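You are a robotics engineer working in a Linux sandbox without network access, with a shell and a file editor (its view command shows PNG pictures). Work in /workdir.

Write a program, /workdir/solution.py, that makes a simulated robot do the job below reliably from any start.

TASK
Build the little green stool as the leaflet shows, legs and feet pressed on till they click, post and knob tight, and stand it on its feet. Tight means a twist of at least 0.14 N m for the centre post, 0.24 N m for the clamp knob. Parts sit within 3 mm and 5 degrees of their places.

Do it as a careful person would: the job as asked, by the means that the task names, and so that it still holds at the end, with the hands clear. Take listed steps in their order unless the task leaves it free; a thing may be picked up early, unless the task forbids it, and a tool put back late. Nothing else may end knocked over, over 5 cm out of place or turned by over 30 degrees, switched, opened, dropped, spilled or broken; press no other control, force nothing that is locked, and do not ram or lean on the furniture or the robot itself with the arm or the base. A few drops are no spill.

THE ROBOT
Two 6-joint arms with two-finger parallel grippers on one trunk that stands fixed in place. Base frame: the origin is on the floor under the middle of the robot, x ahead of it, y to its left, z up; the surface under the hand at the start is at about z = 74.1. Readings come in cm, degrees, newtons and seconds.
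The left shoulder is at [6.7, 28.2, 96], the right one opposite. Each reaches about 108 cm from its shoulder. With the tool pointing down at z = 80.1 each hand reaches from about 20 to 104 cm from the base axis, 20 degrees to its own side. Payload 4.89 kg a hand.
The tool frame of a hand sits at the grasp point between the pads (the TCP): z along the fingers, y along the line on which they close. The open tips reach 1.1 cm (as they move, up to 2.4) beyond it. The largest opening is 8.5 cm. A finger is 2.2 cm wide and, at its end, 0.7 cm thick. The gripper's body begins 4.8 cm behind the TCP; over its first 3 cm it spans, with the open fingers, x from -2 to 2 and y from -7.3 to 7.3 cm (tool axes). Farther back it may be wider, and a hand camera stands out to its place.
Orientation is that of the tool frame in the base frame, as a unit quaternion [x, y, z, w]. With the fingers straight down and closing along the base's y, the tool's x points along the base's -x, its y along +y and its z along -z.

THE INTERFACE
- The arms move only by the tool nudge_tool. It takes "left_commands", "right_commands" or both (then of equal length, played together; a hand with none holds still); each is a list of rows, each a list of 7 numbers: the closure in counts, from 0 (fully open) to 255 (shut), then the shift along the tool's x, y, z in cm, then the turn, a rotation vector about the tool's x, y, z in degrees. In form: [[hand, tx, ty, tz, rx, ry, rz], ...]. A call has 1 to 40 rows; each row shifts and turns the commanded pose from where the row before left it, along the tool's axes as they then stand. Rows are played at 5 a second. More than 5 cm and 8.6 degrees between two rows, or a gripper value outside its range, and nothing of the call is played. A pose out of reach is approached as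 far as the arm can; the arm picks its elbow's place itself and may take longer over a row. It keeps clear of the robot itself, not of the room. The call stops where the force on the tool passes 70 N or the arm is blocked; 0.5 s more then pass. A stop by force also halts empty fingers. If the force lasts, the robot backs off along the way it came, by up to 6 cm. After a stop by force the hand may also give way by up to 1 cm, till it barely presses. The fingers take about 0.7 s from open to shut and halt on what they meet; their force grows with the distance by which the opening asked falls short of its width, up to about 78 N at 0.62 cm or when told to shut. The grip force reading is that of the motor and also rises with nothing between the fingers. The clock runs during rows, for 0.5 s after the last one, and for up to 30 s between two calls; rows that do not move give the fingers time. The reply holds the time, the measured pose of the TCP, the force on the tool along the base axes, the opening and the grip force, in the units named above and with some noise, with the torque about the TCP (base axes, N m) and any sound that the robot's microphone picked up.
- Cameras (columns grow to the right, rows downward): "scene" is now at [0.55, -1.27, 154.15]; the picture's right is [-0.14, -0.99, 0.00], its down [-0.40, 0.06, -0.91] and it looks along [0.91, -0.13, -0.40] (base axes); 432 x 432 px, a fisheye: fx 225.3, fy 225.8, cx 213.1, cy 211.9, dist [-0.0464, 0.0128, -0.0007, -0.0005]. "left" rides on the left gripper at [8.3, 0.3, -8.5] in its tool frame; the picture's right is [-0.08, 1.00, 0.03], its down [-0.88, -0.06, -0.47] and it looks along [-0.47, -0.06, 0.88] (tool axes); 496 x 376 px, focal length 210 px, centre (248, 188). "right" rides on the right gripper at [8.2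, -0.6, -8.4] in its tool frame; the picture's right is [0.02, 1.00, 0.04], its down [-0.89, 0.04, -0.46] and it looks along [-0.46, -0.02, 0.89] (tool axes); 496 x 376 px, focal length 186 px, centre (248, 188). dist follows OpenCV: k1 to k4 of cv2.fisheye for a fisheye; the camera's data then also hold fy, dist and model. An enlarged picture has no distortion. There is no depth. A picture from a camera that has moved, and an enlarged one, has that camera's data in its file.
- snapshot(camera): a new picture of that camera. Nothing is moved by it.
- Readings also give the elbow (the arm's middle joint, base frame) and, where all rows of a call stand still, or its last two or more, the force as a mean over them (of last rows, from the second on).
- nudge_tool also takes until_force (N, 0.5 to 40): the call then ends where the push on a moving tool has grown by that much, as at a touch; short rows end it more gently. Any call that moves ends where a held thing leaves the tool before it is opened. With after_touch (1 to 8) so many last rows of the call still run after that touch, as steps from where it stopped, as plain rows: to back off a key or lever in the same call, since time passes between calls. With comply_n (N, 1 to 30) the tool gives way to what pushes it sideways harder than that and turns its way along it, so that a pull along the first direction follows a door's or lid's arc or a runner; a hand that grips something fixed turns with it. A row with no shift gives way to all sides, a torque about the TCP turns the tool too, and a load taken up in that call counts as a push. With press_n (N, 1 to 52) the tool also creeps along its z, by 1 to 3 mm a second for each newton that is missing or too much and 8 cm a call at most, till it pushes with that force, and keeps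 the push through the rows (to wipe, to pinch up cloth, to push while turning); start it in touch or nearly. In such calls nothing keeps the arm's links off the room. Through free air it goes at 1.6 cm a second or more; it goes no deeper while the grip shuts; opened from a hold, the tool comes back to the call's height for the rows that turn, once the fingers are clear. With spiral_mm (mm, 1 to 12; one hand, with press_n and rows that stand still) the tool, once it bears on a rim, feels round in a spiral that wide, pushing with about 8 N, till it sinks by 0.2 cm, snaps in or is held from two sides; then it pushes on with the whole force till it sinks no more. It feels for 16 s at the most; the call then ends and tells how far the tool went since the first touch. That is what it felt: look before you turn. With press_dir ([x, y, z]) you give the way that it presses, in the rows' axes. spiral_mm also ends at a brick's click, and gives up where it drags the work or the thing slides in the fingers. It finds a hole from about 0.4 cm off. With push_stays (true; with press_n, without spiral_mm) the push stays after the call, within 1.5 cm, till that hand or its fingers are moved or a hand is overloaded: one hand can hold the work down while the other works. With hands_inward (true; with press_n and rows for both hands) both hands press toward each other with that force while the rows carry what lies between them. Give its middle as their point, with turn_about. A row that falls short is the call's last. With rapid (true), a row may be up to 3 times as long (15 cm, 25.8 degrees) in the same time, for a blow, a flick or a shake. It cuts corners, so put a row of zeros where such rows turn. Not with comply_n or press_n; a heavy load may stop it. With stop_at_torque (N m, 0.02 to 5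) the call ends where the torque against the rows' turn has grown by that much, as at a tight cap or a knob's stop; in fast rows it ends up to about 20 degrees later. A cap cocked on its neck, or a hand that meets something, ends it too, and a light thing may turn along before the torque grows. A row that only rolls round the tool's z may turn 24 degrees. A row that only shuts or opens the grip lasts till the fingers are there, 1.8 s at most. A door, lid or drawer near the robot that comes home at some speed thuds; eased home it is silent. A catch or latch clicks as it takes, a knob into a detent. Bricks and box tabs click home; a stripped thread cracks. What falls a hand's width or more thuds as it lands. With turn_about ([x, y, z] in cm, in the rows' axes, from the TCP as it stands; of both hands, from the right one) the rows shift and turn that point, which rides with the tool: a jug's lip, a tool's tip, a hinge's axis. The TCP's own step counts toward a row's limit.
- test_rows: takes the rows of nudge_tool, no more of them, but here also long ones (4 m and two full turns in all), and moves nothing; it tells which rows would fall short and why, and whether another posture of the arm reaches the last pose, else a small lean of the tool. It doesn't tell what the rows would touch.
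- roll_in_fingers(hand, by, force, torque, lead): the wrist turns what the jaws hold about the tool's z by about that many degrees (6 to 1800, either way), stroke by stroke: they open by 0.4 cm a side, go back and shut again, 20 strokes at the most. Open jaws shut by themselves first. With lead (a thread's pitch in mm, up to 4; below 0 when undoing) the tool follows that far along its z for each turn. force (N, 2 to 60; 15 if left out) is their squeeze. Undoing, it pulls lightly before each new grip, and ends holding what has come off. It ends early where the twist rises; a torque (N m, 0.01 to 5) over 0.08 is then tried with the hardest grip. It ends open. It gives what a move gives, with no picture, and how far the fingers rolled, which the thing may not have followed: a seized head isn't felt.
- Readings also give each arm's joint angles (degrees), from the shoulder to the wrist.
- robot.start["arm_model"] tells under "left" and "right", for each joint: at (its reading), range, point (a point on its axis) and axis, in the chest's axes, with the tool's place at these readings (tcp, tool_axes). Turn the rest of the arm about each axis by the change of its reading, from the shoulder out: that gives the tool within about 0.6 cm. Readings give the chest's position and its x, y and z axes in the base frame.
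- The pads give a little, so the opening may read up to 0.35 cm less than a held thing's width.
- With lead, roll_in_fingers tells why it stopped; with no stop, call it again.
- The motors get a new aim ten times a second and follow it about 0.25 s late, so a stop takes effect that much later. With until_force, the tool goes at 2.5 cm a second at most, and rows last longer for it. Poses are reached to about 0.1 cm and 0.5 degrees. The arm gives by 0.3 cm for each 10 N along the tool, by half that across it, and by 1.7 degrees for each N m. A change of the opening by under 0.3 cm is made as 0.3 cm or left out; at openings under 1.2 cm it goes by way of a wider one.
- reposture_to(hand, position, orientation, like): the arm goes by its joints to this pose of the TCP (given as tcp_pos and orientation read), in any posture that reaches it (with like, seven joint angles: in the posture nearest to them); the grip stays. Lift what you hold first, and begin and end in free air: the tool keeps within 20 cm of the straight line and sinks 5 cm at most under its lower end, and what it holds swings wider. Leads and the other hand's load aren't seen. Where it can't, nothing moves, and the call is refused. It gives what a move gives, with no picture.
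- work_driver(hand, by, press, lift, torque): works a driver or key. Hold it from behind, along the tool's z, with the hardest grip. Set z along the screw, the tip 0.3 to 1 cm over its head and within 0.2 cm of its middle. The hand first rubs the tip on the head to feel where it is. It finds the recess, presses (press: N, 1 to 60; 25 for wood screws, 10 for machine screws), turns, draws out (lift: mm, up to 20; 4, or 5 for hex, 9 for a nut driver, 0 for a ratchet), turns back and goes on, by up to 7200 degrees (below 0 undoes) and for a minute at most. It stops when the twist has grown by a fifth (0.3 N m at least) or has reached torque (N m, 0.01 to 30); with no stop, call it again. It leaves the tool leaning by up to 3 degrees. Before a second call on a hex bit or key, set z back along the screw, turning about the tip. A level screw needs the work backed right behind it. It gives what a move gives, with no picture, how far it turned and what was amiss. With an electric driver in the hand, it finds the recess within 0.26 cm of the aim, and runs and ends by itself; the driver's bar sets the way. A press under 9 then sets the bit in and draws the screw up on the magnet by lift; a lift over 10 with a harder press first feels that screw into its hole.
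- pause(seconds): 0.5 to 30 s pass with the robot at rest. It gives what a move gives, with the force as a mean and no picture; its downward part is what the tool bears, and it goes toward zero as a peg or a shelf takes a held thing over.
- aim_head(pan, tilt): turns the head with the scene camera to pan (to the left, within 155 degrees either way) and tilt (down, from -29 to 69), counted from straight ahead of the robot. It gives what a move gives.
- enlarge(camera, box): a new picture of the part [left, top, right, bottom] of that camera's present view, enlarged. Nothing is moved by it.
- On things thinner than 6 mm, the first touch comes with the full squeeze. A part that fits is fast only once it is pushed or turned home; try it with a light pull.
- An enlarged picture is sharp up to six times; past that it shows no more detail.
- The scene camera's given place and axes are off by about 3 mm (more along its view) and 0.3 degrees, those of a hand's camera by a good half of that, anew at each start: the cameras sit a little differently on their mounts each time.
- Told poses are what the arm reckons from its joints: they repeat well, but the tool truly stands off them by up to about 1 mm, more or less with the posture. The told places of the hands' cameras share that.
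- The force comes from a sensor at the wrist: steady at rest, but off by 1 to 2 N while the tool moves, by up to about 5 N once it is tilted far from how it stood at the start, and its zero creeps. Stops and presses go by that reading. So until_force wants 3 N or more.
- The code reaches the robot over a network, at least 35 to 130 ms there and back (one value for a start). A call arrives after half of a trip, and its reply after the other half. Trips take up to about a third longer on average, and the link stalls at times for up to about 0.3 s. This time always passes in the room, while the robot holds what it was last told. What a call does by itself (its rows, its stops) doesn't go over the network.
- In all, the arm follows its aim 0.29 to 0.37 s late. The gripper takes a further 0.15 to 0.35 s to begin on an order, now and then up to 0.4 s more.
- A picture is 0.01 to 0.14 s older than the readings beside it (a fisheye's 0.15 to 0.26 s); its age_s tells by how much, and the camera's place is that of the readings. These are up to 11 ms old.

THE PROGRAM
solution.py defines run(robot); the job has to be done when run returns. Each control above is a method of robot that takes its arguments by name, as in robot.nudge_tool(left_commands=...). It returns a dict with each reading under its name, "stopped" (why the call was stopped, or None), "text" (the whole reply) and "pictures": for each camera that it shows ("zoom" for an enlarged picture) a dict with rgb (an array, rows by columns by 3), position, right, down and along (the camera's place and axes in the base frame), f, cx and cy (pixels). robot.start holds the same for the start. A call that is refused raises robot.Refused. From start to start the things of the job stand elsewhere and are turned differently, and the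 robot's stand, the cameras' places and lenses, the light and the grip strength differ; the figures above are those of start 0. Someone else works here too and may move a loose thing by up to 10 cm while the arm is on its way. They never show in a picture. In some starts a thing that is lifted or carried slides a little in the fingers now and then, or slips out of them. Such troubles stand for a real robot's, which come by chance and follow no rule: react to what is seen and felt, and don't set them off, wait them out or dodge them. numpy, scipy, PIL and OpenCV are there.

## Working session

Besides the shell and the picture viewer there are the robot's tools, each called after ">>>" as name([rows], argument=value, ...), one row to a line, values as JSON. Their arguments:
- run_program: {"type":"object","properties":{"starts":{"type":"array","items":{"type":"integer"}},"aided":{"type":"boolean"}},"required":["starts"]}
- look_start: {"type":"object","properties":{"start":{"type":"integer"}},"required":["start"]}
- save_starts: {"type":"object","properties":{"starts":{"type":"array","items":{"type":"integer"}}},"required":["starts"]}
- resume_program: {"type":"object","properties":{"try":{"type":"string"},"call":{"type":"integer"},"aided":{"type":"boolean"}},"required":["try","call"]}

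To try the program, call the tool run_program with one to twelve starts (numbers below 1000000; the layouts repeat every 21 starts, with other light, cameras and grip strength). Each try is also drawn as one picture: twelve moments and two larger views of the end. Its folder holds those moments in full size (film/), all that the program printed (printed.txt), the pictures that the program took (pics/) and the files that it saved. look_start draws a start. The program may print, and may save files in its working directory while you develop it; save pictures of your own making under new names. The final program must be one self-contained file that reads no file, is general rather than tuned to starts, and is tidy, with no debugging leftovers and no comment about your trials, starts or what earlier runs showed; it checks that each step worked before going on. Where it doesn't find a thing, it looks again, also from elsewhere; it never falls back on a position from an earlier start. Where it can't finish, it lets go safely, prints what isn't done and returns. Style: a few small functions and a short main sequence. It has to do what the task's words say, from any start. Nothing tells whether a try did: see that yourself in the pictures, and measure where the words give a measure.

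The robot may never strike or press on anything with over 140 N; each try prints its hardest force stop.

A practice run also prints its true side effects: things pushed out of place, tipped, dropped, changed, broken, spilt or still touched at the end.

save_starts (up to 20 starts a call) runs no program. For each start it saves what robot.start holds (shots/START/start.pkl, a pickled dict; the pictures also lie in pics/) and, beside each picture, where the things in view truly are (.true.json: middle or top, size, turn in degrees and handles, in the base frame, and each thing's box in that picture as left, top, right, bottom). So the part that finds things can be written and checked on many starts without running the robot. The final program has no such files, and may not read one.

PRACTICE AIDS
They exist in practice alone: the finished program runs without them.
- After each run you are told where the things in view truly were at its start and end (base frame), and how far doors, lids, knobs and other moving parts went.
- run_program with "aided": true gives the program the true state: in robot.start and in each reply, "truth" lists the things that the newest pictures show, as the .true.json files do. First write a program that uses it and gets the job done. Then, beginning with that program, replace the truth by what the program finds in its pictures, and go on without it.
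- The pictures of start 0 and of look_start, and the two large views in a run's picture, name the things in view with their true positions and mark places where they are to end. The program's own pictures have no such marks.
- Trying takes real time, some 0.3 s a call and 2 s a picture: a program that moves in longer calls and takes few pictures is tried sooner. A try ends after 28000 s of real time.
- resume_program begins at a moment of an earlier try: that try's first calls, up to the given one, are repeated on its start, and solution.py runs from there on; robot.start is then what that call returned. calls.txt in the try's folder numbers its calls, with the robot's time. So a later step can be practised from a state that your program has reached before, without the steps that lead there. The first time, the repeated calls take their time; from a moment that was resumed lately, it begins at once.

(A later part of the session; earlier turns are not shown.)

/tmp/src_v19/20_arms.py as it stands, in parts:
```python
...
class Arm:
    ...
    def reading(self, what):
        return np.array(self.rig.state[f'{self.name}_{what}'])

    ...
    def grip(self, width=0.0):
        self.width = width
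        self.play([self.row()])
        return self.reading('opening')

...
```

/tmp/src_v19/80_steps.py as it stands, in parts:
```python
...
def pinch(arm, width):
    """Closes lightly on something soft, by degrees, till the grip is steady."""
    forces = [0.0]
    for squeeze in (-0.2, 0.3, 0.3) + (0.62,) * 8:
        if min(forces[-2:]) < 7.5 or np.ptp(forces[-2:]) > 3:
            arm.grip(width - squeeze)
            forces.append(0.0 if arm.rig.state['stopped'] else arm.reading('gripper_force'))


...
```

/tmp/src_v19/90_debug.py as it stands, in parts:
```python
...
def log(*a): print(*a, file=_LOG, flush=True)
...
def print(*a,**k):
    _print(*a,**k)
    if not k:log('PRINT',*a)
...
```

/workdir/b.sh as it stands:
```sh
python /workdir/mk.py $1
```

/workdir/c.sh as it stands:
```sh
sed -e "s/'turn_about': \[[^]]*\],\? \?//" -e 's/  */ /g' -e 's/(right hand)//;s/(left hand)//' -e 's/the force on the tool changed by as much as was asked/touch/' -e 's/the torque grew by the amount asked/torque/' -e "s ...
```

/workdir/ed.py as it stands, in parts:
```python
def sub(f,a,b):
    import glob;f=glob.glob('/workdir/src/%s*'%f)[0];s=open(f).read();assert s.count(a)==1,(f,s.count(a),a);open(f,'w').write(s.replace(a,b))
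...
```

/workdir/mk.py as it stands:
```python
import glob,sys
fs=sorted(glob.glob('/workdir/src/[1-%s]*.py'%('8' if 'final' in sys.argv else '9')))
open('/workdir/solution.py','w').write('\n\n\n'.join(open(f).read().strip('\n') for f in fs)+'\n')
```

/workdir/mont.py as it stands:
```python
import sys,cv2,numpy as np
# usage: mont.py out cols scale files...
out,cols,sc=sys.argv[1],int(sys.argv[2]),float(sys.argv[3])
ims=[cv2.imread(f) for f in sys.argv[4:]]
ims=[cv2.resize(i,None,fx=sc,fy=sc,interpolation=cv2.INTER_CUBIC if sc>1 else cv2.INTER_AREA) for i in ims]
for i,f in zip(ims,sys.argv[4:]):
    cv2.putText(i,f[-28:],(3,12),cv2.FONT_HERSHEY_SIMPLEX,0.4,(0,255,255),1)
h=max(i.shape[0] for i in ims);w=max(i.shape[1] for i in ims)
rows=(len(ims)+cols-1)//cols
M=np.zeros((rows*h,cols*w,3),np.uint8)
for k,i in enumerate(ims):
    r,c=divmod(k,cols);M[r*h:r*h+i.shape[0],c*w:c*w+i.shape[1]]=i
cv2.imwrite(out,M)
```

```bash
cd /workdir && L=runs/089_start234/log.txt; n=$(grep -n 'missed the foot' $L | cut -d: -f1); tail -n +$((n-16)) $L | grep -v '^ *\(seat\|brace\|leg\|knob\) ' | sed -e 's/F\[[^]]*\] Mz[-0-9.]*//; s/q7=[-0-9]*//; s/stopped in row/st/; s/(right hand)//' | sh c.sh 110 | head -75; python mont.py /tmp/m.png 3 0.8 runs/089_start236/v0060_seen.jpg runs/089_start236/v0081_seen.jpg runs/089_start234/v0062_seen.jpg
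```

```text
SEEN foot [ 74.99 -31.79 75.62] ax[0.01 0.02 1. ] q0.97 q2 0.96 hole 0.03 -1.00
GRASP right foot [ 75. -31.75 77.13] [-0.01 -0.02 -1. ] w5.2 held [0. 0. 2.61]
 #546 t953 R2 [75.04, -31.5, 84.67] op5.19/0 
 #547 t955 R3 [75.05, -31.68, 80.79] op5.19/0 
 #548 t957 {until_force: 5} R10 [74.98, -31.78, 77.09] op5.19/0 
 #549 t959 R1 [74.98, -31.77, 77.08] op3.6/0 
 #550 t961 R1 [74.97, -31.75, 77.01] op3.21/3 st 1 : the held thing left the tool
 #551 t962 R1 [74.97, -31.75, 77.02] op3.23/9 st 1 : the held thing left the tool
 #552 t963 R1 [74.96, -31.75, 77.06] op3.12/8 st 1 : the held thing left the tool
 #553 t965 R1 [74.97, -31.76, 77.06] op3.21/2 st 1 : the held thing left the tool
 #554 t966 R1 [74.96, -31.76, 77.08] op3.12/5 st 1 : the held thing left the tool
 #555 t967 R1 [74.96, -31.76, 77.09] op2.48/30 
 #556 t968 R1 [74.95, -31.76, 77.08] op3.12/10 st 1 : the held thing left the tool
 #557 t970 R1 [74.95, -31.77, 77.09] op3.16/8 st 1 : the held thing left the tool
 #558 t971 R1 [74.94, -31.77, 77.1] op3.16/4 st 1 : the held thing left the tool
 #559 t973 R1 [74.93, -31.77, 77.14] op3.0/0 
PRINT Mishap: the right hand missed the foot.
== free_hands real 1163
 #560 t974 R1 [74.93, -31.77, 77.14] op4.8/0 
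 #561 t975 R4 [74.98, -31.65, 83.11] op4.8/0 
 #562 t979 R16 [48.04, -32.98, 120.06] op4.8/0 
 #565 t983 L14 [74.98, 9.95, 112.06] op8.53/0 R14 [84.58, -29.62, 112.14] F[-2.2, 0.0, 1.2] Mz0.1 op8.53/0 q7=
SURVEY table 73.74 scale 0.999 
 foot [ 74.93 -31.81 75.43] ax[0.03 0. 1. ] q0.54 
 foot [ 75.83 -39.14 75.38] ax[0.04 0. 1. ] q0.53
== mount foot real 1175
== pick real 1175
GRASP right foot [ 74.97 -31.81 76.94] [-0.03 -0. -1. ] w5.2 held [ 0. -0. 2.61]
 #568 t989 L13 [47.97, 32.97, 119.92] op8.53/0 
 #569 t992 R11 [75.38, -37.75, 92.15] op6.52/0 
 #571 t994 R8 [75.18, -31.83, 84.34] op6.48/0 
SEEN foot [ 74.93 -31.8 75.58] ax[0.03 0.01 1. ] q0.96 q2 0.97 hole 0.03 -1.00
GRASP right foot [ 74.98 -31.78 77.09] [-0.03 -0.01 -1. ] w5.2 held [-0. 0. 2.61]
 #573 t995 R2 [75.16, -31.69, 84.71] op5.19/0 
 #574 t996 R3 [75.08, -31.73, 80.7] op5.19/0 
 #575 t999 {until_force: 5} R10 [75.01, -31.78, 77.09] op5.19/0 
 #576 t1000 R1 [75.01, -31.79, 77.1] op3.6/0 
 #577 t1002 R1 [75.02, -31.78, 77.12] op3.12/4 
 #578 t1002 R1 [75.02, -31.78, 77.12] op3.12/4 
 #579 t1004 R1 [75.01, -31.79, 77.17] op2.48/30 
 #580 t1004 R1 [75.01, -31.79, 77.18] op2.88/16 st 1 : the held thing left the tool
 #581 t1006 R1 [75.01, -31.79, 77.2] op3.12/4 st 1 : the held thing left the tool
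 #582 t1007 R1 [75.01, -31.78, 77.24] op2.48/31 
 #583 t1007 R1 [75.01, -31.78, 77.23] op3.12/3 st 1 : the held thing left the tool
 #584 t1008 R1 [75.01, -31.77, 77.27] op2.65/36 
 #585 t1009 R1 [75.01, -31.77, 77.27] op3.12/4 st 1 : the held thing left the tool
 #586 t1010 R1 [75.01, -31.79, 77.32] op2.48/30 
 #587 t1011 R5 [74.97, -31.79, 80.06] op2.95/20 st 3 : the held thing left the tool
PRINT Mishap: the right hand did not get to its place.
== free_hands real 1198
 #588 FAILED [47.96, 32.94, 119.93] 8.53 0.0 [75.02, -31.79, 94.55] 2.72 0.1
PRINT Mishap: the foot slipped out of the right hand.
== free_hands real 1200
 #589 t1014 R1 [75.01, -31.78, 94.57] op4.52/0 
 #590 t1015 R3 [75.18, -31.72, 100.54] op4.52/0 
 #591 t1018 R10 [48.03, -32.94, 119.95] op4.52/0 
 #594 t1021 L12 [70.02, 21.73, 111.96] op8.53/0 R12 [70.02, -46.2, 111.93] F[-2.0, -0.5, 1.0] Mz0.08 op8.53/0 
SURVEY table 73.74 scale 0.999 
 foot [ 75.84 -39.23 75.39] ax[-0.03 -0.03 1. ] q0.41 
 foot [ 73.44 -36.71 75.74] ax[-0.17 -0.06 0.98] q0.27
== mount foot real 1210
== pick real 1210
GRASP right foot [ 73.19 -36.79 77.23] [ 0.17 0.06 -0.98] w5.2 held [0. 0. 2.61]
 #597 t1026 L11 [47.97, 33.09, 119.98] op8.53/0 
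 #598 t1030 R13 [67.1, -42.15, 90.14] op6.52/0 
 #600 t1032 R7 [72.02, -37.21, 84.59] op6.52/0 
SEEN foot [ 73.38 -36.66 76.19] ax[-0.41 0.16 0.9 ] q0.94 q2 0.96 hole -1.00 -1.00
GRASP right foot [ 72.76 -36.42 77.55] [ 0.41 -0.16 -0.9 ] w5.2 held [-0. 0. 2.61]
 #602 t1035 R11 [69.68, -35.26, 84.24] op5.12/0 
 #603 t1036 R3 [71.22, -35.8, 80.91] op5.12/0 
 #604 t1039 {until_force: 5} R10 [72.76, -36.47, 77.52] op5.12/0 
 #605 t1040 R1 [72.76, -36.47, 77.51] op3.51/0 
 #606 t1042 R1 [72.76, -36.47, 77.51] op3.12/6 
 #607 t1042 R1 [72.76, -36.47, 77.51] op3.12/6 
 #608 t1045 R1 [72.8, -36.47, 77.49] op3.08/0 st 1 : the held thing left the tool
```

View /tmp/m.png

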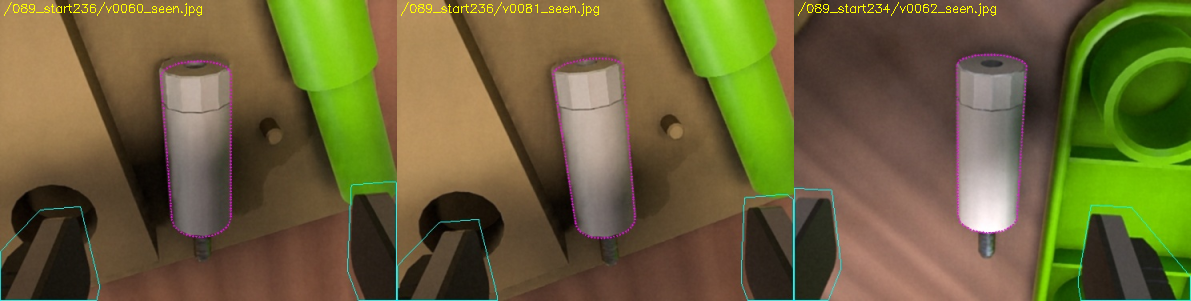

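```bash
cd /workdir && cat > t65.py <<'E'
import glob,re,collections
C=collections.Counter()
for f in sorted(glob.glob('runs/0[5-9]*/log.txt')):
    if int(f[5:8])<55:continue
    L=open(f).read().split('\n');kind=None;seq=None
    for i,l in enumerate(L):
        if l.startswith('GRASP'):kind=l.split()[2];g=l;seq=None;armed=True
        if kind=='foot' and 'until_force: 5' in l.replace("'",'') and armed:seq=[];armed=False;continue
        if seq is not None:
            m=re.search(r' [LR]1 .*op([\d.]+)/(\d+)',l)
            if m:seq.append('%.1f/%s%s'%(float(m[1]),m[2],'!'*('left the tool' in l)))
            elif seq:
                C[len(seq)]+=1
                nxt=[x[14:40] for x in L[i:i+8] if x.startswith('PRINT')]
                if len(seq)>=8:print(f[5:17],' '.join(seq),nxt[:1])
                seq=None
print(sorted(C.items()))
E
python t65.py
```

```text
055_start87/ 3.5/0 3.2/3 3.2/3 3.0/8 3.0/7 3.0/7 3.0/8 3.0/7 []
055_start95/ 3.8/0 3.3/1! 3.3/2 3.1/7 3.1/7 3.1/7 3.1/7 3.1/8 []
055_start95/ 3.7/0 3.3/3 3.3/3 3.1/7 3.1/8 3.1/7 3.1/7 3.1/7 []
055_start95/ 3.7/0 3.3/3 3.3/3 3.1/7 3.1/7 3.1/7 3.1/8 3.1/8 []
056_start104 3.6/0 3.1/3 3.1/3 3.0/7 3.0/6 3.0/6 3.0/6 3.0/6 []
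056_start104 3.6/0 3.1/3 3.1/3 2.5/20 3.1/8! 3.0/6! 2.9/6 2.9/7 []
056_start104 3.6/0 3.2/2 3.2/2 3.1/11! 3.0/6 3.0/6 3.0/6 3.0/5 []
056_start104 3.6/0 3.2/2 3.2/2 2.5/22 3.1/2! 3.0/13! 3.0/5 3.0/6 []
056_start108 3.5/0 3.2/4 3.2/4 3.1/6! 3.0/22! 3.0/0! 2.8/14 2.8/14 []
058_start128 3.6/0 3.1/4 3.1/4 2.9/18! 3.0/12! 2.9/7 2.9/8 2.9/8 []
058_start129 3.5/0 3.1/4 3.1/4 2.9/7 2.9/7 2.9/7 2.9/8 2.9/7 2.9/8 2.9/8 []
058_start130 3.5/0 3.2/5 3.2/5 3.1/22! 3.0/23! 3.2/11! 3.2/8! 3.1/18! 3.1/20! 3.0/11 3.0/12 []
058_start130 3.6/0 3.1/6 3.1/6 3.1/20! 3.2/12! 3.2/4! 3.0/12! 3.0/11 3.0/11 []
058_start131 3.5/0 3.1/3 3.1/3 2.9/7 2.9/6 2.9/7 2.9/6 2.9/6 2.9/7 2.9/7 2.9/6 []
058_start131 3.5/0 3.1/2 3.1/3 2.9/6 2.9/6 2.9/5 2.9/7 2.9/6 2.9/6 2.9/6 2.9/6 []
058_start131 3.5/0 3.1/2 3.1/2 2.9/7 2.9/6 2.9/6 2.9/6 2.9/6 2.9/7 2.9/6 2.9/6 []
058_start131 3.5/0 3.1/3 3.1/2 2.9/7 2.9/7 2.9/7 2.9/7 2.9/7 2.9/7 2.9/7 2.9/7 []
058_start132 3.6/0 3.1/0 3.1/0 2.8/0 2.8/0 2.8/0 2.8/0 2.8/0 2.8/0 2.8/0 2.8/0 ['the right hand missed the ']
058_start134 3.4/0 3.0/2 3.0/2 2.8/6 2.8/6 2.8/6 2.8/6 2.8/6 2.8/6 2.8/6 2.8/6 []
058_start134 3.4/0 3.0/2 3.0/3 2.8/6 2.8/6 2.8/6 2.8/6 2.8/6 2.8/6 2.8/6 2.8/5 []
058_start134 3.4/0 3.0/2 3.0/2 2.8/5 2.8/6 2.8/6 2.8/6 2.8/6 2.8/6 2.8/6 2.8/6 []
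058_start134 3.4/0 3.0/2 3.0/2 2.9/6 2.9/6 2.9/6 2.9/6 2.9/6 2.9/6 2.9/6 2.9/6 []
060_start145 3.7/0 3.2/3! 3.2/3 3.0/8 3.0/7 3.0/8 3.0/7 3.0/8 3.0/7 3.0/7 3.0/8 []
060_start148 3.6/0 3.2/2 3.2/2 2.9/6 2.9/6 2.9/7 2.9/6 2.9/6 2.9/7 2.9/6 2.9/7 []
060_start148 3.6/0 3.0/20 3.2/1! 2.9/7 2.9/7 2.9/6 2.9/7 2.9/7 2.9/7 2.9/7 2.9/7 []
060_start148 3.6/0 3.0/11 3.2/2! 2.9/6 2.9/7 2.9/7 2.9/6 2.9/7 2.9/6 2.9/7 2.9/6 []
064_start148 3.6/0 3.1/3 3.1/3 3.0/6 3.0/7 3.0/7 3.0/7 3.0/7 3.0/6 3.0/7 3.0/7 []
064_start148 3.6/0 4.0/0! 3.2/2 3.0/6 3.0/6 3.0/5 3.0/6 3.0/6 3.0/6 3.0/6 3.0/6 []
064_start148 3.5/0 3.2/2 3.2/3 2.9/4 3.0/6 3.0/6 3.0/6 3.0/5 3.0/5 3.0/6 3.0/6 []
067_start148 3.5/0 3.1/2 3.1/3 3.0/5 3.0/5 3.0/6 3.0/5 3.0/5 3.0/6 3.0/5 3.0/5 []
067_start148 3.6/0 3.2/2 3.2/3! 2.9/7 2.9/7 2.9/7 2.9/7 2.9/7 2.9/8 2.9/7 2.9/7 []
067_start148 3.6/0 3.1/3 3.1/3 2.9/6 2.9/7 2.9/7 2.9/6 2.9/6 2.9/7 2.9/6 2.9/6 []
067_start148 3.6/0 3.5/1! 4.0/0! 2.9/7 2.9/7 2.9/6 2.9/7 2.9/7 2.9/6 2.9/7 2.9/6 []
072_start153 3.6/0 3.1/5 3.1/5 3.0/8! 3.0/10! 3.1/23! 2.9/8! 2.9/8 2.9/8 []
072_start154 3.4/0 3.0/3 3.0/3 2.8/8! 3.1/14! 2.8/8! 2.8/7 2.8/7 2.8/7 2.8/7 2.8/7 []
072_start154 3.5/0 3.0/0 3.0/0 2.7/0 2.7/0 2.6/0 2.6/0 2.7/0 2.7/0 2.7/0 2.7/0 ['the right hand missed the ']
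072_start155 3.5/0 3.0/3 3.0/3 2.5/24! 3.0/10! 2.8/5 2.8/5 2.8/5 2.8/5 2.8/5 2.8/5 []
072_start155 3.5/0 3.0/4 3.0/3 2.7/8 2.9/9! 2.8/6 2.8/7 2.8/6 2.8/7 2.8/6 2.8/7 []
072_start155 3.5/0 3.0/1! 3.1/2 2.8/5 2.8/5 2.8/6 2.8/6 2.8/5 2.8/6 2.8/5 2.8/6 []
072_start155 3.4/0 3.0/2 3.0/2 2.8/6 2.8/7 2.8/7 2.8/6 2.8/6 2.8/7 2.8/7 2.8/7 []
072_start157 3.5/0 3.0/2 3.0/2 2.9/6 2.9/6 2.9/7 2.9/7 2.9/6 2.9/7 2.9/6 2.9/7 []
072_start159 3.5/0 3.0/3 3.0/3 2.7/12! 3.4/1! 2.8/14! 3.0/12! 3.0/10! 3.6/1! 3.0/4! 3.0/11! []
072_start159 3.5/0 3.0/0 3.0/0 2.8/7 2.8/8 2.8/7 2.8/7 2.8/7 2.8/7 2.8/8 2.8/7 ['the foot slipped out of th']
072_start159 3.5/0 2.9/0 2.9/0 2.6/1 2.6/1 2.6/0 2.6/0 2.6/1 2.6/0 2.6/0 2.6/0 ['the right hand missed the ']
072_start159 3.4/0 2.9/0 2.9/0 2.6/0 2.6/1 2.6/0 2.6/0 2.6/0 2.6/0 2.6/0 2.6/0 ['the right hand missed the ']
072_start159 3.5/0 2.9/0 2.9/0 2.6/0 2.6/0 2.6/0 2.6/0 2.6/0 2.6/0 2.6/0 2.6/0 ['the right hand missed the ']
072_start159 3.5/0 2.9/0 2.9/0 2.7/2 2.7/1 2.7/1 2.7/1 2.7/1 2.7/1 2.7/1 2.7/1 ['the right hand missed the ']
076_start186 3.7/0 3.2/3 3.2/3 3.0/7 3.0/7 3.0/7 3.0/7 3.0/7 3.0/7 3.0/7 3.0/7 []
076_start186 3.7/0 3.2/2! 3.2/2 3.1/11! 3.0/8 3.0/7 3.0/7 3.0/8 3.0/7 3.0/8 3.0/8 []
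076_start186 3.6/0 3.2/3 3.2/2 2.6/22 3.2/2! 3.2/10 3.2/2! 3.0/6 3.0/7 3.0/6 3.0/6 []
076_start186 3.7/0 3.2/4 3.2/4 3.0/7 3.0/7 3.0/7 3.0/7 3.0/7 3.0/7 3.0/7 3.0/7 []
076_start188 3.6/0 3.1/3 3.1/2 3.0/7 3.0/6 3.0/6 3.0/6 3.0/6 3.0/6 3.0/6 3.0/7 []
076_start188 3.6/0 3.1/3 3.1/3 2.9/7 2.9/7 2.9/7 2.9/7 2.9/7 2.9/7 2.9/7 2.9/7 []
076_start188 3.6/0 3.1/3 3.1/3 2.9/7 2.9/7 2.9/7 2.9/7 2.9/7 2.9/8 2.9/7 2.9/7 []
076_start188 3.6/0 3.2/2 3.2/2 3.0/6 3.0/6 3.0/6 3.0/6 3.0/7 3.0/6 3.0/6 3.0/5 []
076_start189 3.6/0 3.2/3 3.2/2 2.9/20! 3.0/6! 3.0/6! 2.9/9! 2.9/8 2.9/7 2.9/8 2.9/7 []
076_start189 3.6/0 3.2/3 3.2/2 3.0/6! 3.3/2! 2.9/7 2.9/6 2.9/7 2.9/7 2.9/7 2.9/7 []
076_start195 3.6/0 3.1/6 3.1/6 3.6/2! 3.1/20! 3.0/23! 3.2/6! 3.0/22! 3.8/0! 3.2/4! 3.2/3! []
076_start201 3.5/0 3.0/0 3.0/0 2.7/0 2.7/0 2.7/0 2.7/0 2.7/0 2.7/0 2.7/0 2.7/0 ['the right hand missed the ']
076_start216 3.6/0 3.2/3 3.2/3 3.0/7 3.0/6 3.0/7 3.0/7 3.0/7 3.0/7 3.0/7 3.0/7 []
076_start216 3.6/0 3.2/3 3.2/3 3.0/7 3.0/7 3.0/7 3.0/7 3.0/7 3.0/7 3.0/7 3.0/7 []
076_start216 3.6/0 3.2/4 3.2/3 3.0/7 3.0/6 3.0/7 3.0/7 3.0/7 3.0/7 3.0/7 3.0/7 []
083_start209 3.6/0 3.2/5 3.2/5 3.2/8! 3.2/5! 3.2/14! 3.5/1! 3.0/12 3.0/12 []
083_start215 3.5/0 3.0/0 3.0/0 2.7/0 2.7/0 2.7/0 2.7/0 2.7/0 2.7/0 2.7/0 2.7/0 ['the right hand missed the ']
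086_start219 3.6/0 3.1/5 3.1/5 3.0/21! 3.2/7! 3.1/19! 2.9/14! 2.9/13 2.9/13 []
086_start219 3.5/0 3.2/6 3.2/6 3.2/6! 3.2/6! 3.2/5! 2.8/32! 2.5/48 3.0/22! 3.0/14! 3.0/13 []
086_start223 3.6/0 3.2/4 3.2/4 3.2/4! 3.1/14! 3.1/16! 3.0/9 3.0/9 []
086_start223 3.5/0 3.2/4! 3.2/4 3.2/4! 2.7/42 3.2/10! 3.0/6 3.0/12 3.0/12 []
086_start223 3.5/0 3.2/6 3.2/5 3.2/4! 3.1/19! 3.2/4! 3.2/4! 3.0/9 3.0/9 []
086_start227 3.7/0 3.1/4 3.1/4 3.0/15! 3.2/8! 3.2/4! 2.9/9 2.9/9 []
086_start227 3.6/0 3.2/3 3.2/2 3.0/14! 3.0/6! 3.1/9! 3.0/9! 3.0/7 3.0/7 3.0/7 3.0/6 []
089_start232 3.5/0 3.2/3 3.2/3 3.0/7 3.0/6 3.0/7 3.0/7 3.0/7 3.0/6 3.0/7 3.0/6 []
089_start232 3.6/0 3.2/3 3.2/3 3.0/6 3.0/6 3.0/6 3.0/6 3.0/6 3.0/6 3.0/6 3.0/6 []
089_start232 3.6/0 3.2/3 3.2/3 3.0/7 3.0/8 3.0/7 3.0/7 3.0/8 3.0/7 3.0/8 3.0/7 []
089_start234 3.6/0 3.2/3! 3.2/2 2.5/28 3.1/4! 3.0/0 2.9/10! 2.9/10 2.9/10 []
089_start234 3.6/0 3.1/5 3.1/5 2.9/0 3.1/16! 3.1/0 2.9/10! 2.9/9 2.9/10 []
089_start234 3.6/0 3.2/3! 3.2/9! 3.1/8! 3.2/2! 3.1/5! 2.5/30 3.1/10! 3.2/8! 3.2/4! 3.0/0 ['the right hand missed the ']
089_start234 3.6/0 3.1/4 3.1/4 2.5/30 2.9/16! 3.1/4! 2.5/31 3.1/3! 2.6/36 3.1/4! 2.5/30 ['the right hand did not get']
089_start234 3.5/0 3.1/3 3.1/3 2.5/33 3.1/5! 3.7/0! 3.0/0 2.4/27 3.0/2! 2.4/30 3.0/7! ['the foot slipped out of th']
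089_start234 3.5/0 3.1/3 3.1/3 3.7/0 3.0/10! 3.0/12! 3.7/2 3.1/0! 2.5/32 3.0/4! 2.9/8 []
089_start234 3.6/0 3.2/2! 3.2/2 3.1/10! 3.1/14! 2.8/10! 2.8/12 2.8/12 []
089_start234 3.6/0 3.2/3! 3.2/3 2.5/29 2.9/17! 2.9/13! 2.9/10 2.9/10 []
089_start235 3.5/0 3.1/0 3.1/0 2.7/0 2.7/0 2.7/0 2.7/0 2.7/0 2.7/0 2.7/0 2.7/0 ['the left hand missed the f']
[(3, 12), (5, 312), (6, 40), (7, 28), (8, 14), (9, 8), (10, 1), (11, 60)]
```

```bash
cd /workdir && sed -n 4,12p src/80_steps.py && python - <<'E'
from ed import *
sub('80','''    forces = [0.0]
    for squeeze in (-0.2, 0.3, 0.3) + (0.62,) * 8:
        if min(forces[-2:]) < 7.5 or np.ptp(forces[-2:]) > 3:
            arm.grip(width - squeeze)
            forces.append(0.0 if arm.rig.state['stopped'] else arm.reading('gripper_force'))
''','''    forces = [np.nan]
    for squeeze in (-0.2, 0.3, 0.3) + (0.62,) * 24:
        arm.grip(width - squeeze)
        forces.append(np.nan if arm.rig.state['stopped'] else float(arm.reading('gripper_force')))
        if np.ptp(forces[-2:] if forces[-1] > 7.5 else forces[-5:]) < 3:
            return
''')
E
sed -n 4,12p src/80_steps.py; awk 'length>120' src/[1-8]*.py; sh b.sh final; python chk.py | head -1; sh b.sh; rm -rf /tmp/src_v20; cp -r src /tmp/src_v20; grep -h 'press_n: \(18\|35\|52\)' <(cat runs/089*/log.txt | sh c.sh 200) | sed -E 's/.*press_n: ([0-9]+).* op([0-9])[^ ]* q7=[-0-9]* ?(heard: [a-z]*)?.*/\2 \1 \3/' | sort | uniq -c
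```

```text
def pinch(arm, width):
    """Closes lightly on something soft, by degrees, till the grip is steady."""
    forces = [0.0]
    for squeeze in (-0.2, 0.3, 0.3) + (0.62,) * 8:
        if min(forces[-2:]) < 7.5 or np.ptp(forces[-2:]) > 3:
            arm.grip(width - squeeze)
            forces.append(0.0 if arm.rig.state['stopped'] else arm.reading('gripper_force'))


def pinch(arm, width):
    """Closes lightly on something soft, by degrees, till the grip is steady."""
    forces = [np.nan]
    for squeeze in (-0.2, 0.3, 0.3) + (0.62,) * 24:
        arm.grip(width - squeeze)
        forces.append(np.nan if arm.rig.state['stopped'] else float(arm.reading('gripper_force')))
        if np.ptp(forces[-2:] if forces[-1] > 7.5 else forces[-5:]) < 3:
            return
unused globals {'run'}
     24 0 18 
     11 0 18 heard: snap
     15 0 35 
      9 0 35 heard: snap
     15 0 52 heard: snap
     12 2 18 
     28 2 18 heard: snap
      7 2 35 
      5 2 35 heard: snap
      7 2 52 heard: snap
```

```bash
cd /workdir && sh b.sh final && wc -l solution.py && sed -n 1,25p solution.py && grep -n -i 'open(\|pickle\|imwrite\|truth\|debug\|trial\|TODO\|print(' solution.py; grep -n '#' solution.py | grep -v -- '-----' | sed 's/^\([0-9]*\):.*#/\1 #/' | cut -c1-130; python -m pyflakes solution.py 2>&1 | head -3
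```

```text
1917 solution.py
"""Builds the little green stool: post, legs, brace, knob, feet; then stands it up.

Lengths are in cm, angles in degrees, poses are 4 x 4 matrices in the base frame.
Every part's own z points up as it sits on the upside-down seat, from its lower end.
"""
import contextlib
import copy
import itertools

import cv2
import numpy as np
from scipy import ndimage
from scipy.spatial import ConvexHull
from scipy.spatial.transform import Rotation

X, Y, Z = np.eye(3)
DOWN = np.diag([-1.0, 1.0, -1.0])


class Failed(Exception):
    """A step did not work."""


# ---------------------------------------------------------------- geometry

633:def footprint(bodies, corner=GRID[0, 0], shape=GRID.shape[:2]):
643:    inside = footprint(part.bodies(), -half * CELL, (2 * half + 1,) * 2)
753:        tops = {part.kind: footprint(part.bodies() if part.kind == 'table' else part.solids()[:1]) for part in known}
1130:        top = np.pad(footprint(table.bodies())[1:-1, 1:-1], 1)
1131:        bare = top * (1 - footprint([body for part in parts if part is not table for body in part.solids()]))
1144:        shape = footprint(part.solids(), part.centre[:2] - 18, (109, 109))
1898:    print(f'Not done: {undone}.' if undone else 'The stool is built and stands on its feet.')
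1915:            print(f'Mishap: {mishap}.')
292 # Weights for log red, green and blue; with them a part stands out from wood and card by about 1.
310 # What a hand has to keep clear of, where that is more than the outline that is seen.
319 # With the chest beside it.
325 # The leaflet's steps: where on the seat the lower ends of the parts belong.
597 # The ways in which each kind may rest: its axes, the height of its middle over the table,
598 # the heights at which its colour shows, and the turns about the vertical to be tried.
624 # A hole is darker than what is round it, but not always than the table.
704 # Its lower end may be sunk in a hole.
944 # For a grip from above: the heights of the fingertips and of the grip's middle on the part.
1008 # It would swing down between pads that close across the line to its middle.
1025 # For tight spots: barely open, and also end to end.
1037 # Pads that close askew near a rod's end would squeeze it out.
1175 # The room beside the table is not known.
1271 # A thing may have been moved by nearly this much since it was seen.
1445 # It is no longer white in the fingers' shade.
1498 # The fingers have rebounded.
1649 # How far above its place a part first meets what it goes onto, and the twist that makes it tight (N m).
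1763 # The fingertips may be rubbing on the brace.
1834 # Its ends look much alike: one that won't go on may be upside down.
1858 # The rim would jam between the fingers as it comes level.
python3.13: No module named pyflakes
```

>>> run_program(starts=[245,246,247,248,249,250,251,252,253,254,255,256])

```text
start 245: the program ran to its end; ended at 1158 s after 653 calls; force stops 0; side effects: none; picture: runs/090_start245/film.png
truly, at the start (base frame, cm): stool seat middle [87.5, 9.3, 76.2], turned -126.0 degrees; cross brace middle [86.7, -23.4, 76.2], turned 94.0 degrees; centre post middle [64.1, 44.4, 76.4], turned 180.0 degrees; stool leg middle [74.5, 28.2, 76.2], turned -154.0 degrees; stool leg middle [83.0, 51.4, 82.1], turned -48.0 degrees; stool leg middle [98.8, 40.9, 75.9], turned -45.0 degrees; stool leg middle [91.7, 54.2, 75.9], turned 117.0 degrees; clamp knob middle [74.5, -8.7, 76.1], turned 56.0 degrees; rubber foot middle [74.3, -28.5, 76.3], turned 5.0 degrees; rubber foot middle [73.8, -20.7, 76.3], turned -113.0 degrees; rubber foot middle [72.9, -14.4, 76.3], turned -162.0 degrees; rubber foot middle [67.3, 30.3, 76.2], turned 93.0 degrees; stool brace insert middle [83.4, -19.1, 75.1], turned -94.0 degrees; stool leg insert middle [77.7, 40.5, 75.9], turned -81.0 degrees
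truly, at the end (base frame, cm): stool seat middle [81.7, 13.0, 87.7], turned -2.0 degrees; cross brace middle [81.7, 13.0, 80.6], turned 179.0 degrees; stool leg middle [90.1, 18.5, 82.1], turned -42.0 degrees; stool leg middle [73.4, 7.4, 82.1], turned -134.0 degrees; stool leg middle [73.7, 19.0, 82.1], turned -125.0 degrees; rubber foot middle [73.7, 19.0, 75.5], turned 77.0 degrees; rubber foot middle [90.1, 18.5, 75.5], turned 10.0 degrees; rubber foot middle [73.4, 7.4, 75.5], turned 40.0 degrees; desk fan vanes middle [45.3, -75.3, 121.9], turned to 0.0 degrees (shut 0.0, open 180.0); desk fan speed dial middle [45.0, -72.5, 100.1], turned to 0.0 degrees (shut 0.0, open 120.0)
truly, parts that move: desk fan vanes turns from 0 (shut) to 180 (open) degrees: 0 at the start, 0 to 0 on the way, 0 at the end; desk fan speed dial turns from 0 (shut) to 120 (open) degrees: 0 at the start, 0 to 0 on the way, 0 at the end
Mishap: the seat is no longer where it was seen.
The stool is built and stands on its feet.

start 246: the program ran to its end; ended at 1150 s after 680 calls; force stops 0; side effects: none; picture: runs/090_start246/film.png
truly, at the start (base frame, cm): stool seat middle [85.7, -16.5, 75.5], turned -165.0 degrees; cross brace middle [89.8, -39.9, 75.6], turned -122.0 degrees; centre post middle [81.4, -6.5, 75.0], turned -85.0 degrees; stool leg middle [70.1, 19.4, 76.0], turned -73.0 degrees; stool leg middle [91.5, 30.0, 75.3], turned -103.0 degrees; stool leg middle [98.0, 7.1, 75.3], turned -119.0 degrees; stool leg middle [99.7, 16.5, 80.9], turned 103.0 degrees; rubber foot middle [73.9, 12.3, 75.6], turned -16.0 degrees; rubber foot middle [72.2, -57.7, 75.6], turned -106.0 degrees; rubber foot middle [71.8, -42.2, 75.6], turned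 -103.0 degrees; rubber foot middle [68.0, -43.8, 75.6], turned 0.0 degrees; stool brace insert middle [81.1, -46.5, 74.4], turned -86.0 degrees; stool leg insert middle [80.5, 13.2, 75.3], turned -85.0 degrees
truly, at the end (base frame, cm): stool seat middle [81.2, -15.3, 87.4], turned 156.0 degrees; cross brace middle [81.2, -15.2, 80.0], turned 155.0 degrees; stool leg middle [76.0, -6.4, 81.5], turned -24.0 degrees; stool leg middle [91.2, -13.4, 81.5], turned -143.0 degrees; stool leg middle [71.1, -17.2, 81.5], turned -151.0 degrees; stool leg middle [86.3, -24.1, 81.5], turned -125.0 degrees; rubber foot middle [71.1, -17.2, 74.8], turned -114.0 degrees; rubber foot middle [76.0, -6.4, 74.8], turned 155.0 degrees; rubber foot middle [86.3, -24.1, 74.8], turned -50.0 degrees; rubber foot middle [91.2, -13.4, 74.8], turned 50.0 degrees
Mishap: there is no way to fit the leg.
Mishap: the seat is no longer where it was seen.
Mishap: the right hand missed the foot.
Mishap: the foot slipped out of the right hand.
The stool is built and stands on its feet.

start 247: the program ran to its end; ended at 1294 s after 700 calls; force stops 0; side effects: none; picture: runs/090_start247/film.png
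truly, at the start (base frame, cm): stool seat middle [83.5, -4.9, 75.1], turned 86.0 degrees; cross brace middle [84.2, -43.9, 75.2], turned 172.0 degrees; centre post middle [77.6, 20.0, 75.3], turned 48.0 degrees; stool leg middle [74.4, 22.7, 75.6], turned 54.0 degrees; stool leg middle [76.3, 31.0, 75.6], turned 24.0 degrees; stool leg middle [100.4, 34.9, 74.8], turned -4.0 degrees; stool leg middle [101.3, 24.0, 74.8], turned -96.0 degrees; clamp knob middle [68.2, 23.8, 74.2], turned -22.0 degrees; rubber foot middle [67.3, -29.2, 75.2], turned 12.0 degrees; rubber foot middle [67.7, -47.1, 75.2], turned 93.0 degrees; rubber foot middle [69.4, -36.0, 75.2], turned 65.0 degrees; rubber foot middle [66.7, -39.7, 75.2], turned -133.0 degrees; stool leg insert middle [83.0, 22.5, 74.8], turned -95.0 degrees; stool brace insert middle [77.2, -38.8, 74.0], turned -96.0 degrees
truly, at the end (base frame, cm): stool seat middle [80.8, -8.5, 86.8], turned -3.0 degrees; cross brace middle [80.8, -8.5, 79.5], turned 177.0 degrees; stool leg middle [72.9, -2.3, 81.0], turned 90.0 degrees; stool leg middle [72.3, -13.9, 81.0], turned 93.0 degrees; stool leg middle [89.4, -3.1, 81.0], turned -101.0 degrees; stool leg middle [88.8, -14.7, 81.0], turned -73.0 degrees; rubber foot middle [88.8, -14.7, 74.4], turned 66.0 degrees; rubber foot middle [72.9, -2.3, 74.4], turned 99.0 degrees; rubber foot middle [89.4, -3.1, 74.4], turned -168.0 degrees; rubber foot middle [72.3, -13.9, 74.4], turned -135.0 degrees
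Mishap: the post slipped out of the right hand.
The stool is built and stands on its feet.

start 248: the program ran to its end; ended at 1089 s after 587 calls; force stops 0; side effects: none; picture: runs/090_start248/film.png
truly, at the start (base frame, cm): stool seat middle [81.4, -22.6, 76.6], turned 6.0 degrees; cross brace middle [88.7, -65.0, 76.7], turned -155.0 degrees; centre post middle [72.4, 18.6, 76.9], turned 103.0 degrees; stool leg middle [80.4, 13.5, 77.1], turned -9.0 degrees; stool leg middle [75.3, -4.2, 76.9], turned -57.0 degrees; stool leg middle [100.8, 15.2, 76.3], turned 56.0 degrees; stool leg middle [103.0, 5.0, 76.3], turned 21.0 degrees; clamp knob middle [76.1, 7.1, 76.5], turned -60.0 degrees; rubber foot middle [69.3, -42.6, 75.9], turned -106.0 degrees; rubber foot middle [67.8, -59.2, 76.7], turned -88.0 degrees; rubber foot middle [77.0, -49.0, 76.7], turned 171.0 degrees; rubber foot middle [74.0, -53.5, 76.7], turned 127.0 degrees; stool leg insert middle [83.5, 6.1, 76.3], turned -101.0 degrees; stool brace insert middle [81.3, -56.8, 75.4], turned -117.0 degrees
truly, at the end (base frame, cm): stool seat middle [81.3, -23.7, 88.7], turned 68.0 degrees; cross brace middle [81.3, -23.7, 81.2], turned -111.0 degrees; stool leg middle [78.9, -13.6, 82.8], turned 109.0 degrees; stool leg middle [83.8, -33.9, 82.8], turned 111.0 degrees; stool leg middle [72.6, -29.5, 82.8], turned 102.0 degrees; stool leg middle [90.1, -18.0, 82.8], turned -3.0 degrees; clamp knob middle [81.3, -23.7, 79.7], turned 58.0 degrees; rubber foot middle [90.1, -18.0, 75.9], turned 92.0 degrees; rubber foot middle [78.9, -13.6, 75.9], turned 136.0 degrees; rubber foot middle [83.8, -33.9, 75.9], turned 62.0 degrees; rubber foot middle [72.6,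 -29.5, 75.9], turned 120.0 degrees
The stool is built and stands on its feet.

start 249: the program ran to its end; ended at 1215 s after 652 calls; force stops 0; side effects: none; picture: runs/090_start249/film.png
truly, at the start (base frame, cm): stool seat middle [88.4, -10.0, 76.6], turned -180.0 degrees; cross brace middle [88.2, -39.7, 76.3], turned -166.0 degrees; centre post middle [79.7, 33.6, 76.0], turned -24.0 degrees; stool leg middle [93.2, 37.2, 76.3], turned -95.0 degrees; stool leg middle [74.0, 23.9, 77.1], turned 149.0 degrees; stool leg middle [102.6, 30.9, 76.3], turned -100.0 degrees; stool leg middle [105.4, 16.7, 76.3], turned 55.0 degrees; clamp knob middle [73.0, 14.3, 76.4], turned -94.0 degrees; rubber foot middle [68.0, -26.8, 76.6], turned -160.0 degrees; rubber foot middle [66.7, -47.8, 76.6], turned 147.0 degrees; rubber foot middle [70.6, -33.9, 76.6], turned 94.0 degrees; rubber foot middle [65.5, -38.9, 76.6], turned 149.0 degrees; stool brace insert middle [77.7, -38.4, 75.4], turned -95.0 degrees
truly, at the end (base frame, cm): stool seat middle [84.0, -8.0, 88.8], turned -10.0 degrees; cross brace middle [84.0, -7.9, 81.2], turned -10.0 degrees; stool leg middle [93.5, -3.4, 82.8], turned 62.0 degrees; stool leg middle [91.5, -15.4, 82.8], turned -88.0 degrees; stool leg middle [74.5, -12.5, 82.8], turned 96.0 degrees; stool leg middle [76.5, -0.5, 82.8], turned 54.0 degrees; clamp knob middle [84.0, -8.0, 79.7], turned 175.0 degrees; rubber foot middle [74.5, -12.5, 75.8], turned -31.0 degrees; rubber foot middle [93.5, -3.4, 75.8], turned 104.0 degrees; rubber foot middle [76.5, -0.5, 75.8], turned -39.0 degrees; rubber foot middle [91.5, -15.4, 75.8], turned -179.0 degrees
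The stool is built and stands on its feet.

start 250: the program ran to its end; ended at 1154 s after 652 calls; force stops 0; side effects: none; picture: runs/090_start250/film.png
truly, at the start (base frame, cm): stool seat middle [87.8, -5.2, 75.9], turned -109.0 degrees; cross brace middle [87.0, -34.5, 75.8], turned -20.0 degrees; centre post middle [75.4, 23.0, 76.1], turned -52.0 degrees; stool leg middle [85.9, 30.3, 82.2], turned 153.0 degrees; stool leg middle [84.0, 35.8, 76.4], turned -177.0 degrees; stool leg middle [105.8, 25.3, 75.6], turned -106.0 degrees; stool leg middle [102.7, 32.6, 81.4], turned -146.0 degrees; clamp knob middle [89.1, 14.6, 75.7], turned 178.0 degrees; rubber foot middle [73.3, -24.8, 75.9], turned 84.0 degrees; rubber foot middle [67.1, -41.1, 75.9], turned 74.0 degrees; rubber foot middle [72.0, -30.0, 75.9], turned 117.0 degrees; rubber foot middle [70.2, -34.9, 75.9], turned 66.0 degrees; stool brace insert middle [80.5, -36.2, 74.7], turned -104.0 degrees; stool leg insert middle [85.5, 25.3, 75.6], turned -89.0 degrees
truly, at the end (base frame, cm): stool seat middle [86.0, -5.3, 88.2], turned -30.0 degrees; cross brace middle [86.1, -5.3, 80.5], turned 150.0 degrees; stool leg middle [81.7, 4.4, 82.1], turned -18.0 degrees; stool leg middle [90.4, -15.0, 82.1], turned -109.0 degrees; stool leg middle [96.6, -4.4, 82.1], turned -117.0 degrees; stool leg middle [75.5, -6.2, 82.1], turned -49.0 degrees; rubber foot middle [75.5, -6.2, 75.1], turned 41.0 degrees; rubber foot middle [90.4, -15.0, 75.1], turned -106.0 degrees; rubber foot middle [81.7, 4.4, 75.1], turned -67.0 degrees; rubber foot middle [96.6, -4.4, 75.1], turned -161.0 degrees
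The stool is built and stands on its feet.

start 251: the program ran to its end; ended at 1173 s after 655 calls; force stops 0; side effects: none; picture: runs/090_start251/film.png
truly, at the start (base frame, cm): stool seat middle [84.0, 0.8, 75.6], turned 13.0 degrees; cross brace middle [92.2, -37.6, 75.4], turned -98.0 degrees; centre post middle [65.1, 30.3, 75.9], turned 57.0 degrees; stool leg middle [66.4, 24.6, 81.7], turned -148.0 degrees; stool leg middle [63.5, 36.3, 75.3], turned -156.0 degrees; stool leg middle [92.6, 35.2, 75.3], turned -92.0 degrees; stool leg middle [92.2, 22.2, 75.3], turned -123.0 degrees; clamp knob middle [67.0, -26.4, 75.5], turned -11.0 degrees; rubber foot middle [62.1, 16.4, 75.6], turned -161.0 degrees; rubber foot middle [66.9, -42.1, 75.6], turned 173.0 degrees; rubber foot middle [73.4, -45.8, 75.6], turned -26.0 degrees; rubber foot middle [71.2, -37.8, 75.6], turned 102.0 degrees; stool brace insert middle [79.0, -36.0, 74.4], turned -79.0 degrees; stool leg insert middle [73.2, 25.7, 75.3], turned -74.0 degrees
truly, at the end (base frame, cm): stool seat middle [79.0, -5.0, 87.6], turned 0.0 degrees; cross brace middle [79.0, -5.0, 80.1], turned -1.0 degrees; stool leg middle [87.5, 0.9, 81.7], turned 177.0 degrees; stool leg middle [70.5, 1.0, 81.7], turned 131.0 degrees; stool leg middle [70.4, -11.0, 81.7], turned 134.0 degrees; stool leg middle [87.4, -11.1, 81.7], turned -64.0 degrees; rubber foot middle [87.5, 0.9, 74.8], turned 156.0 degrees; rubber foot middle [70.5, 1.0, 74.8], turned 8.0 degrees; rubber foot middle [87.4, -11.1, 74.8], turned -75.0 degrees; rubber foot middle [70.4, -11.0, 74.8], turned 12.0 degrees
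Mishap: the seat is no longer where it was seen.
The stool is built and stands on its feet.

start 252: the program ran to its end; ended at 1187 s after 658 calls; force stops 0; side effects: none; picture: runs/090_start252/film.png
truly, at the start (base frame, cm): stool seat middle [76.5, -11.5, 75.9], turned -103.0 degrees; cross brace middle [76.2, -54.3, 75.8], turned -158.0 degrees; centre post middle [68.3, 19.7, 76.1], turned 19.0 degrees; stool leg middle [74.9, 31.5, 75.9], turned -14.0 degrees; stool leg middle [75.8, 13.9, 82.1], turned -60.0 degrees; stool leg middle [87.5, 30.8, 75.6], turned 179.0 degrees; stool leg middle [93.7, 18.9, 75.6], turned 81.0 degrees; clamp knob middle [63.4, 10.4, 75.8], turned -104.0 degrees; rubber foot middle [66.3, -30.0, 76.0], turned -119.0 degrees; rubber foot middle [61.8, -45.0, 76.0], turned 179.0 degrees; rubber foot middle [69.6, -35.2, 76.0], turned -117.0 degrees; rubber foot middle [74.2, -35.9, 76.0], turned 69.0 degrees; stool leg insert middle [76.1, 18.7, 75.6], turned -99.0 degrees; stool brace insert middle [76.8, -40.9, 74.8], turned -106.0 degrees
truly, at the end (base frame, cm): stool seat middle [77.6, -11.1, 87.9], turned 163.0 degrees; cross brace middle [77.6, -11.1, 80.5], turned 162.0 degrees; stool leg middle [71.3, -2.9, 82.0], turned 83.0 degrees; stool leg middle [87.5, -7.9, 82.0], turned 27.0 degrees; stool leg middle [67.7, -14.3, 82.0], turned 62.0 degrees; stool leg middle [83.9, -19.4, 82.0], turned -142.0 degrees; rubber foot middle [87.5, -7.9, 75.2], turned -14.0 degrees; rubber foot middle [71.3, -2.9, 75.2], turned -16.0 degrees; rubber foot middle [67.7, -14.3, 75.2], turned -81.0 degrees; rubber foot middle [83.9, -19.4, 75.2], turned 90.0 degrees
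Mishap: the foot slipped out of the right hand.
The stool is built and stands on its feet.

start 253: the program ran to its end; ended at 1166 s after 655 calls; force stops 0; side effects: none; picture: runs/090_start253/film.png
truly, at the start (base frame, cm): stool seat middle [82.2, -6.9, 76.0], turned -79.0 degrees; cross brace middle [92.9, -42.0, 75.9], turned 1.0 degrees; centre post middle [81.5, 6.4, 75.5], turned 100.0 degrees; stool leg middle [71.1, 25.8, 76.5], turned -47.0 degrees; stool leg middle [71.1, 18.6, 76.5], turned -36.0 degrees; stool leg middle [93.6, 43.1, 75.7], turned -124.0 degrees; stool leg middle [99.0, 30.7, 75.7], turned -103.0 degrees; clamp knob middle [73.6, -46.5, 75.9], turned -45.0 degrees; rubber foot middle [75.5, 15.7, 76.1], turned 19.0 degrees; rubber foot middle [70.0, -35.3, 76.0], turned 121.0 degrees; rubber foot middle [95.7, -25.0, 75.3], turned -21.0 degrees; rubber foot middle [65.4, -46.3, 75.9], turned 44.0 degrees; stool leg insert middle [81.0, 21.1, 75.7], turned -77.0 degrees; stool brace insert middle [79.6, -37.1, 74.8], turned -86.0 degrees
truly, at the end (base frame, cm): stool seat middle [81.8, -6.0, 87.9], turned -2.0 degrees; cross brace middle [81.8, -6.0, 80.5], turned 178.0 degrees; stool leg middle [90.4, -0.4, 82.1], turned -69.0 degrees; stool leg middle [89.9, -12.3, 82.1], turned -88.0 degrees; stool leg middle [73.1, -11.6, 82.1], turned -157.0 degrees; stool leg middle [73.6, 0.3, 82.1], turned 97.0 degrees; rubber foot middle [73.6, 0.3, 75.3], turned 158.0 degrees; rubber foot middle [73.1, -11.6, 75.3], turned -44.0 degrees; rubber foot middle [90.4, -0.4, 75.3], turned 34.0 degrees; rubber foot middle [89.9, -12.3, 75.3], turned -65.0 degrees
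Mishap: the seat slipped out of the right hand.
The stool is built and stands on its feet.

start 254: the program ran to its end; ended at 1025 s after 616 calls; force stops 0; side effects: none; picture: runs/090_start254/film.png
truly, at the start (base frame, cm): stool seat middle [84.1, -4.3, 76.5], turned -1.0 degrees; cross brace middle [83.5, -41.7, 76.5], turned -100.0 degrees; centre post middle [65.2, 11.1, 76.0], turned 80.0 degrees; stool leg middle [77.7, 27.3, 77.0], turned -177.0 degrees; stool leg middle [68.1, 30.7, 76.8], turned 125.0 degrees; stool leg middle [95.3, 42.1, 76.2], turned 70.0 degrees; stool leg middle [99.4, 16.7, 76.2], turned 12.0 degrees; clamp knob middle [75.1, 22.2, 76.3], turned -128.0 degrees; rubber foot middle [64.9, -30.4, 76.5], turned -117.0 degrees; rubber foot middle [65.8, -50.8, 76.5], turned 146.0 degrees; rubber foot middle [65.8, -36.0, 76.5], turned -129.0 degrees; rubber foot middle [62.8, -45.9, 76.5], turned -4.0 degrees; stool leg insert middle [82.3, 20.0, 76.2], turned -93.0 degrees; stool brace insert middle [76.2, -40.2, 75.3], turned -94.0 degrees
truly, at the end (base frame, cm): stool seat middle [80.7, -8.1, 88.4], turned -40.0 degrees; cross brace middle [80.7, -8.2, 81.0], turned 140.0 degrees; stool leg middle [70.4, -7.3, 82.5], turned 64.0 degrees; stool leg middle [91.0, -8.9, 82.5], turned -111.0 degrees; stool leg middle [83.4, -18.1, 82.5], turned -170.0 degrees; stool leg middle [78.0, 1.8, 82.5], turned -24.0 degrees; rubber foot middle [70.4, -7.3, 75.8], turned 172.0 degrees; rubber foot middle [91.0, -8.9, 75.8], turned 104.0 degrees; rubber foot middle [78.0, 1.8, 75.8], turned 25.0 degrees; rubber foot middle [83.4, -18.1, 75.8], turned -4.0 degrees
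Mishap: the seat is no longer where it was seen.
The stool is built and stands on its feet.

start 255: the program ran to its end; ended at 1093 s after 607 calls; force stops 0; side effects: none; picture: runs/090_start255/film.png
truly, at the start (base frame, cm): stool seat middle [87.1, -12.3, 75.5], turned -43.0 degrees; cross brace middle [90.3, -47.7, 75.7], turned 38.0 degrees; centre post middle [75.3, -2.1, 75.0], turned 125.0 degrees; stool leg middle [85.0, 32.3, 75.2], turned 93.0 degrees; stool leg middle [77.8, 18.1, 76.0], turned -3.0 degrees; stool leg middle [106.2, 12.5, 75.2], turned -154.0 degrees; stool leg middle [91.8, 13.0, 81.6], turned 3.0 degrees; clamp knob middle [70.6, 21.6, 75.4], turned -114.0 degrees; rubber foot middle [75.0, -31.8, 75.6], turned 76.0 degrees; rubber foot middle [67.4, -46.1, 75.6], turned 119.0 degrees; rubber foot middle [75.8, -39.1, 75.6], turned -105.0 degrees; rubber foot middle [69.0, -35.4, 75.6], turned -78.0 degrees; stool leg insert middle [82.8, 17.1, 75.2], turned -85.0 degrees; stool brace insert middle [81.7, -39.8, 74.4], turned -107.0 degrees
truly, at the end (base frame, cm): stool seat middle [82.8, -8.5, 87.4], turned -2.0 degrees; cross brace middle [82.8, -8.5, 80.0], turned 178.0 degrees; stool leg middle [91.0, -14.8, 81.6], turned 155.0 degrees; stool leg middle [91.5, -2.9, 81.6], turned -110.0 degrees; stool leg middle [74.7, -2.3, 81.6], turned 98.0 degrees; stool leg middle [74.2, -14.1, 81.6], turned 174.0 degrees; rubber foot middle [91.5, -2.9, 74.8], turned 18.0 degrees; rubber foot middle [91.0, -14.8, 74.8], turned -105.0 degrees; rubber foot middle [74.7, -2.3, 74.8], turned -177.0 degrees; rubber foot middle [74.2, -14.1, 74.8], turned 155.0 degrees
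The stool is built and stands on its feet.

start 256: the simulator could not run this start; take another
```

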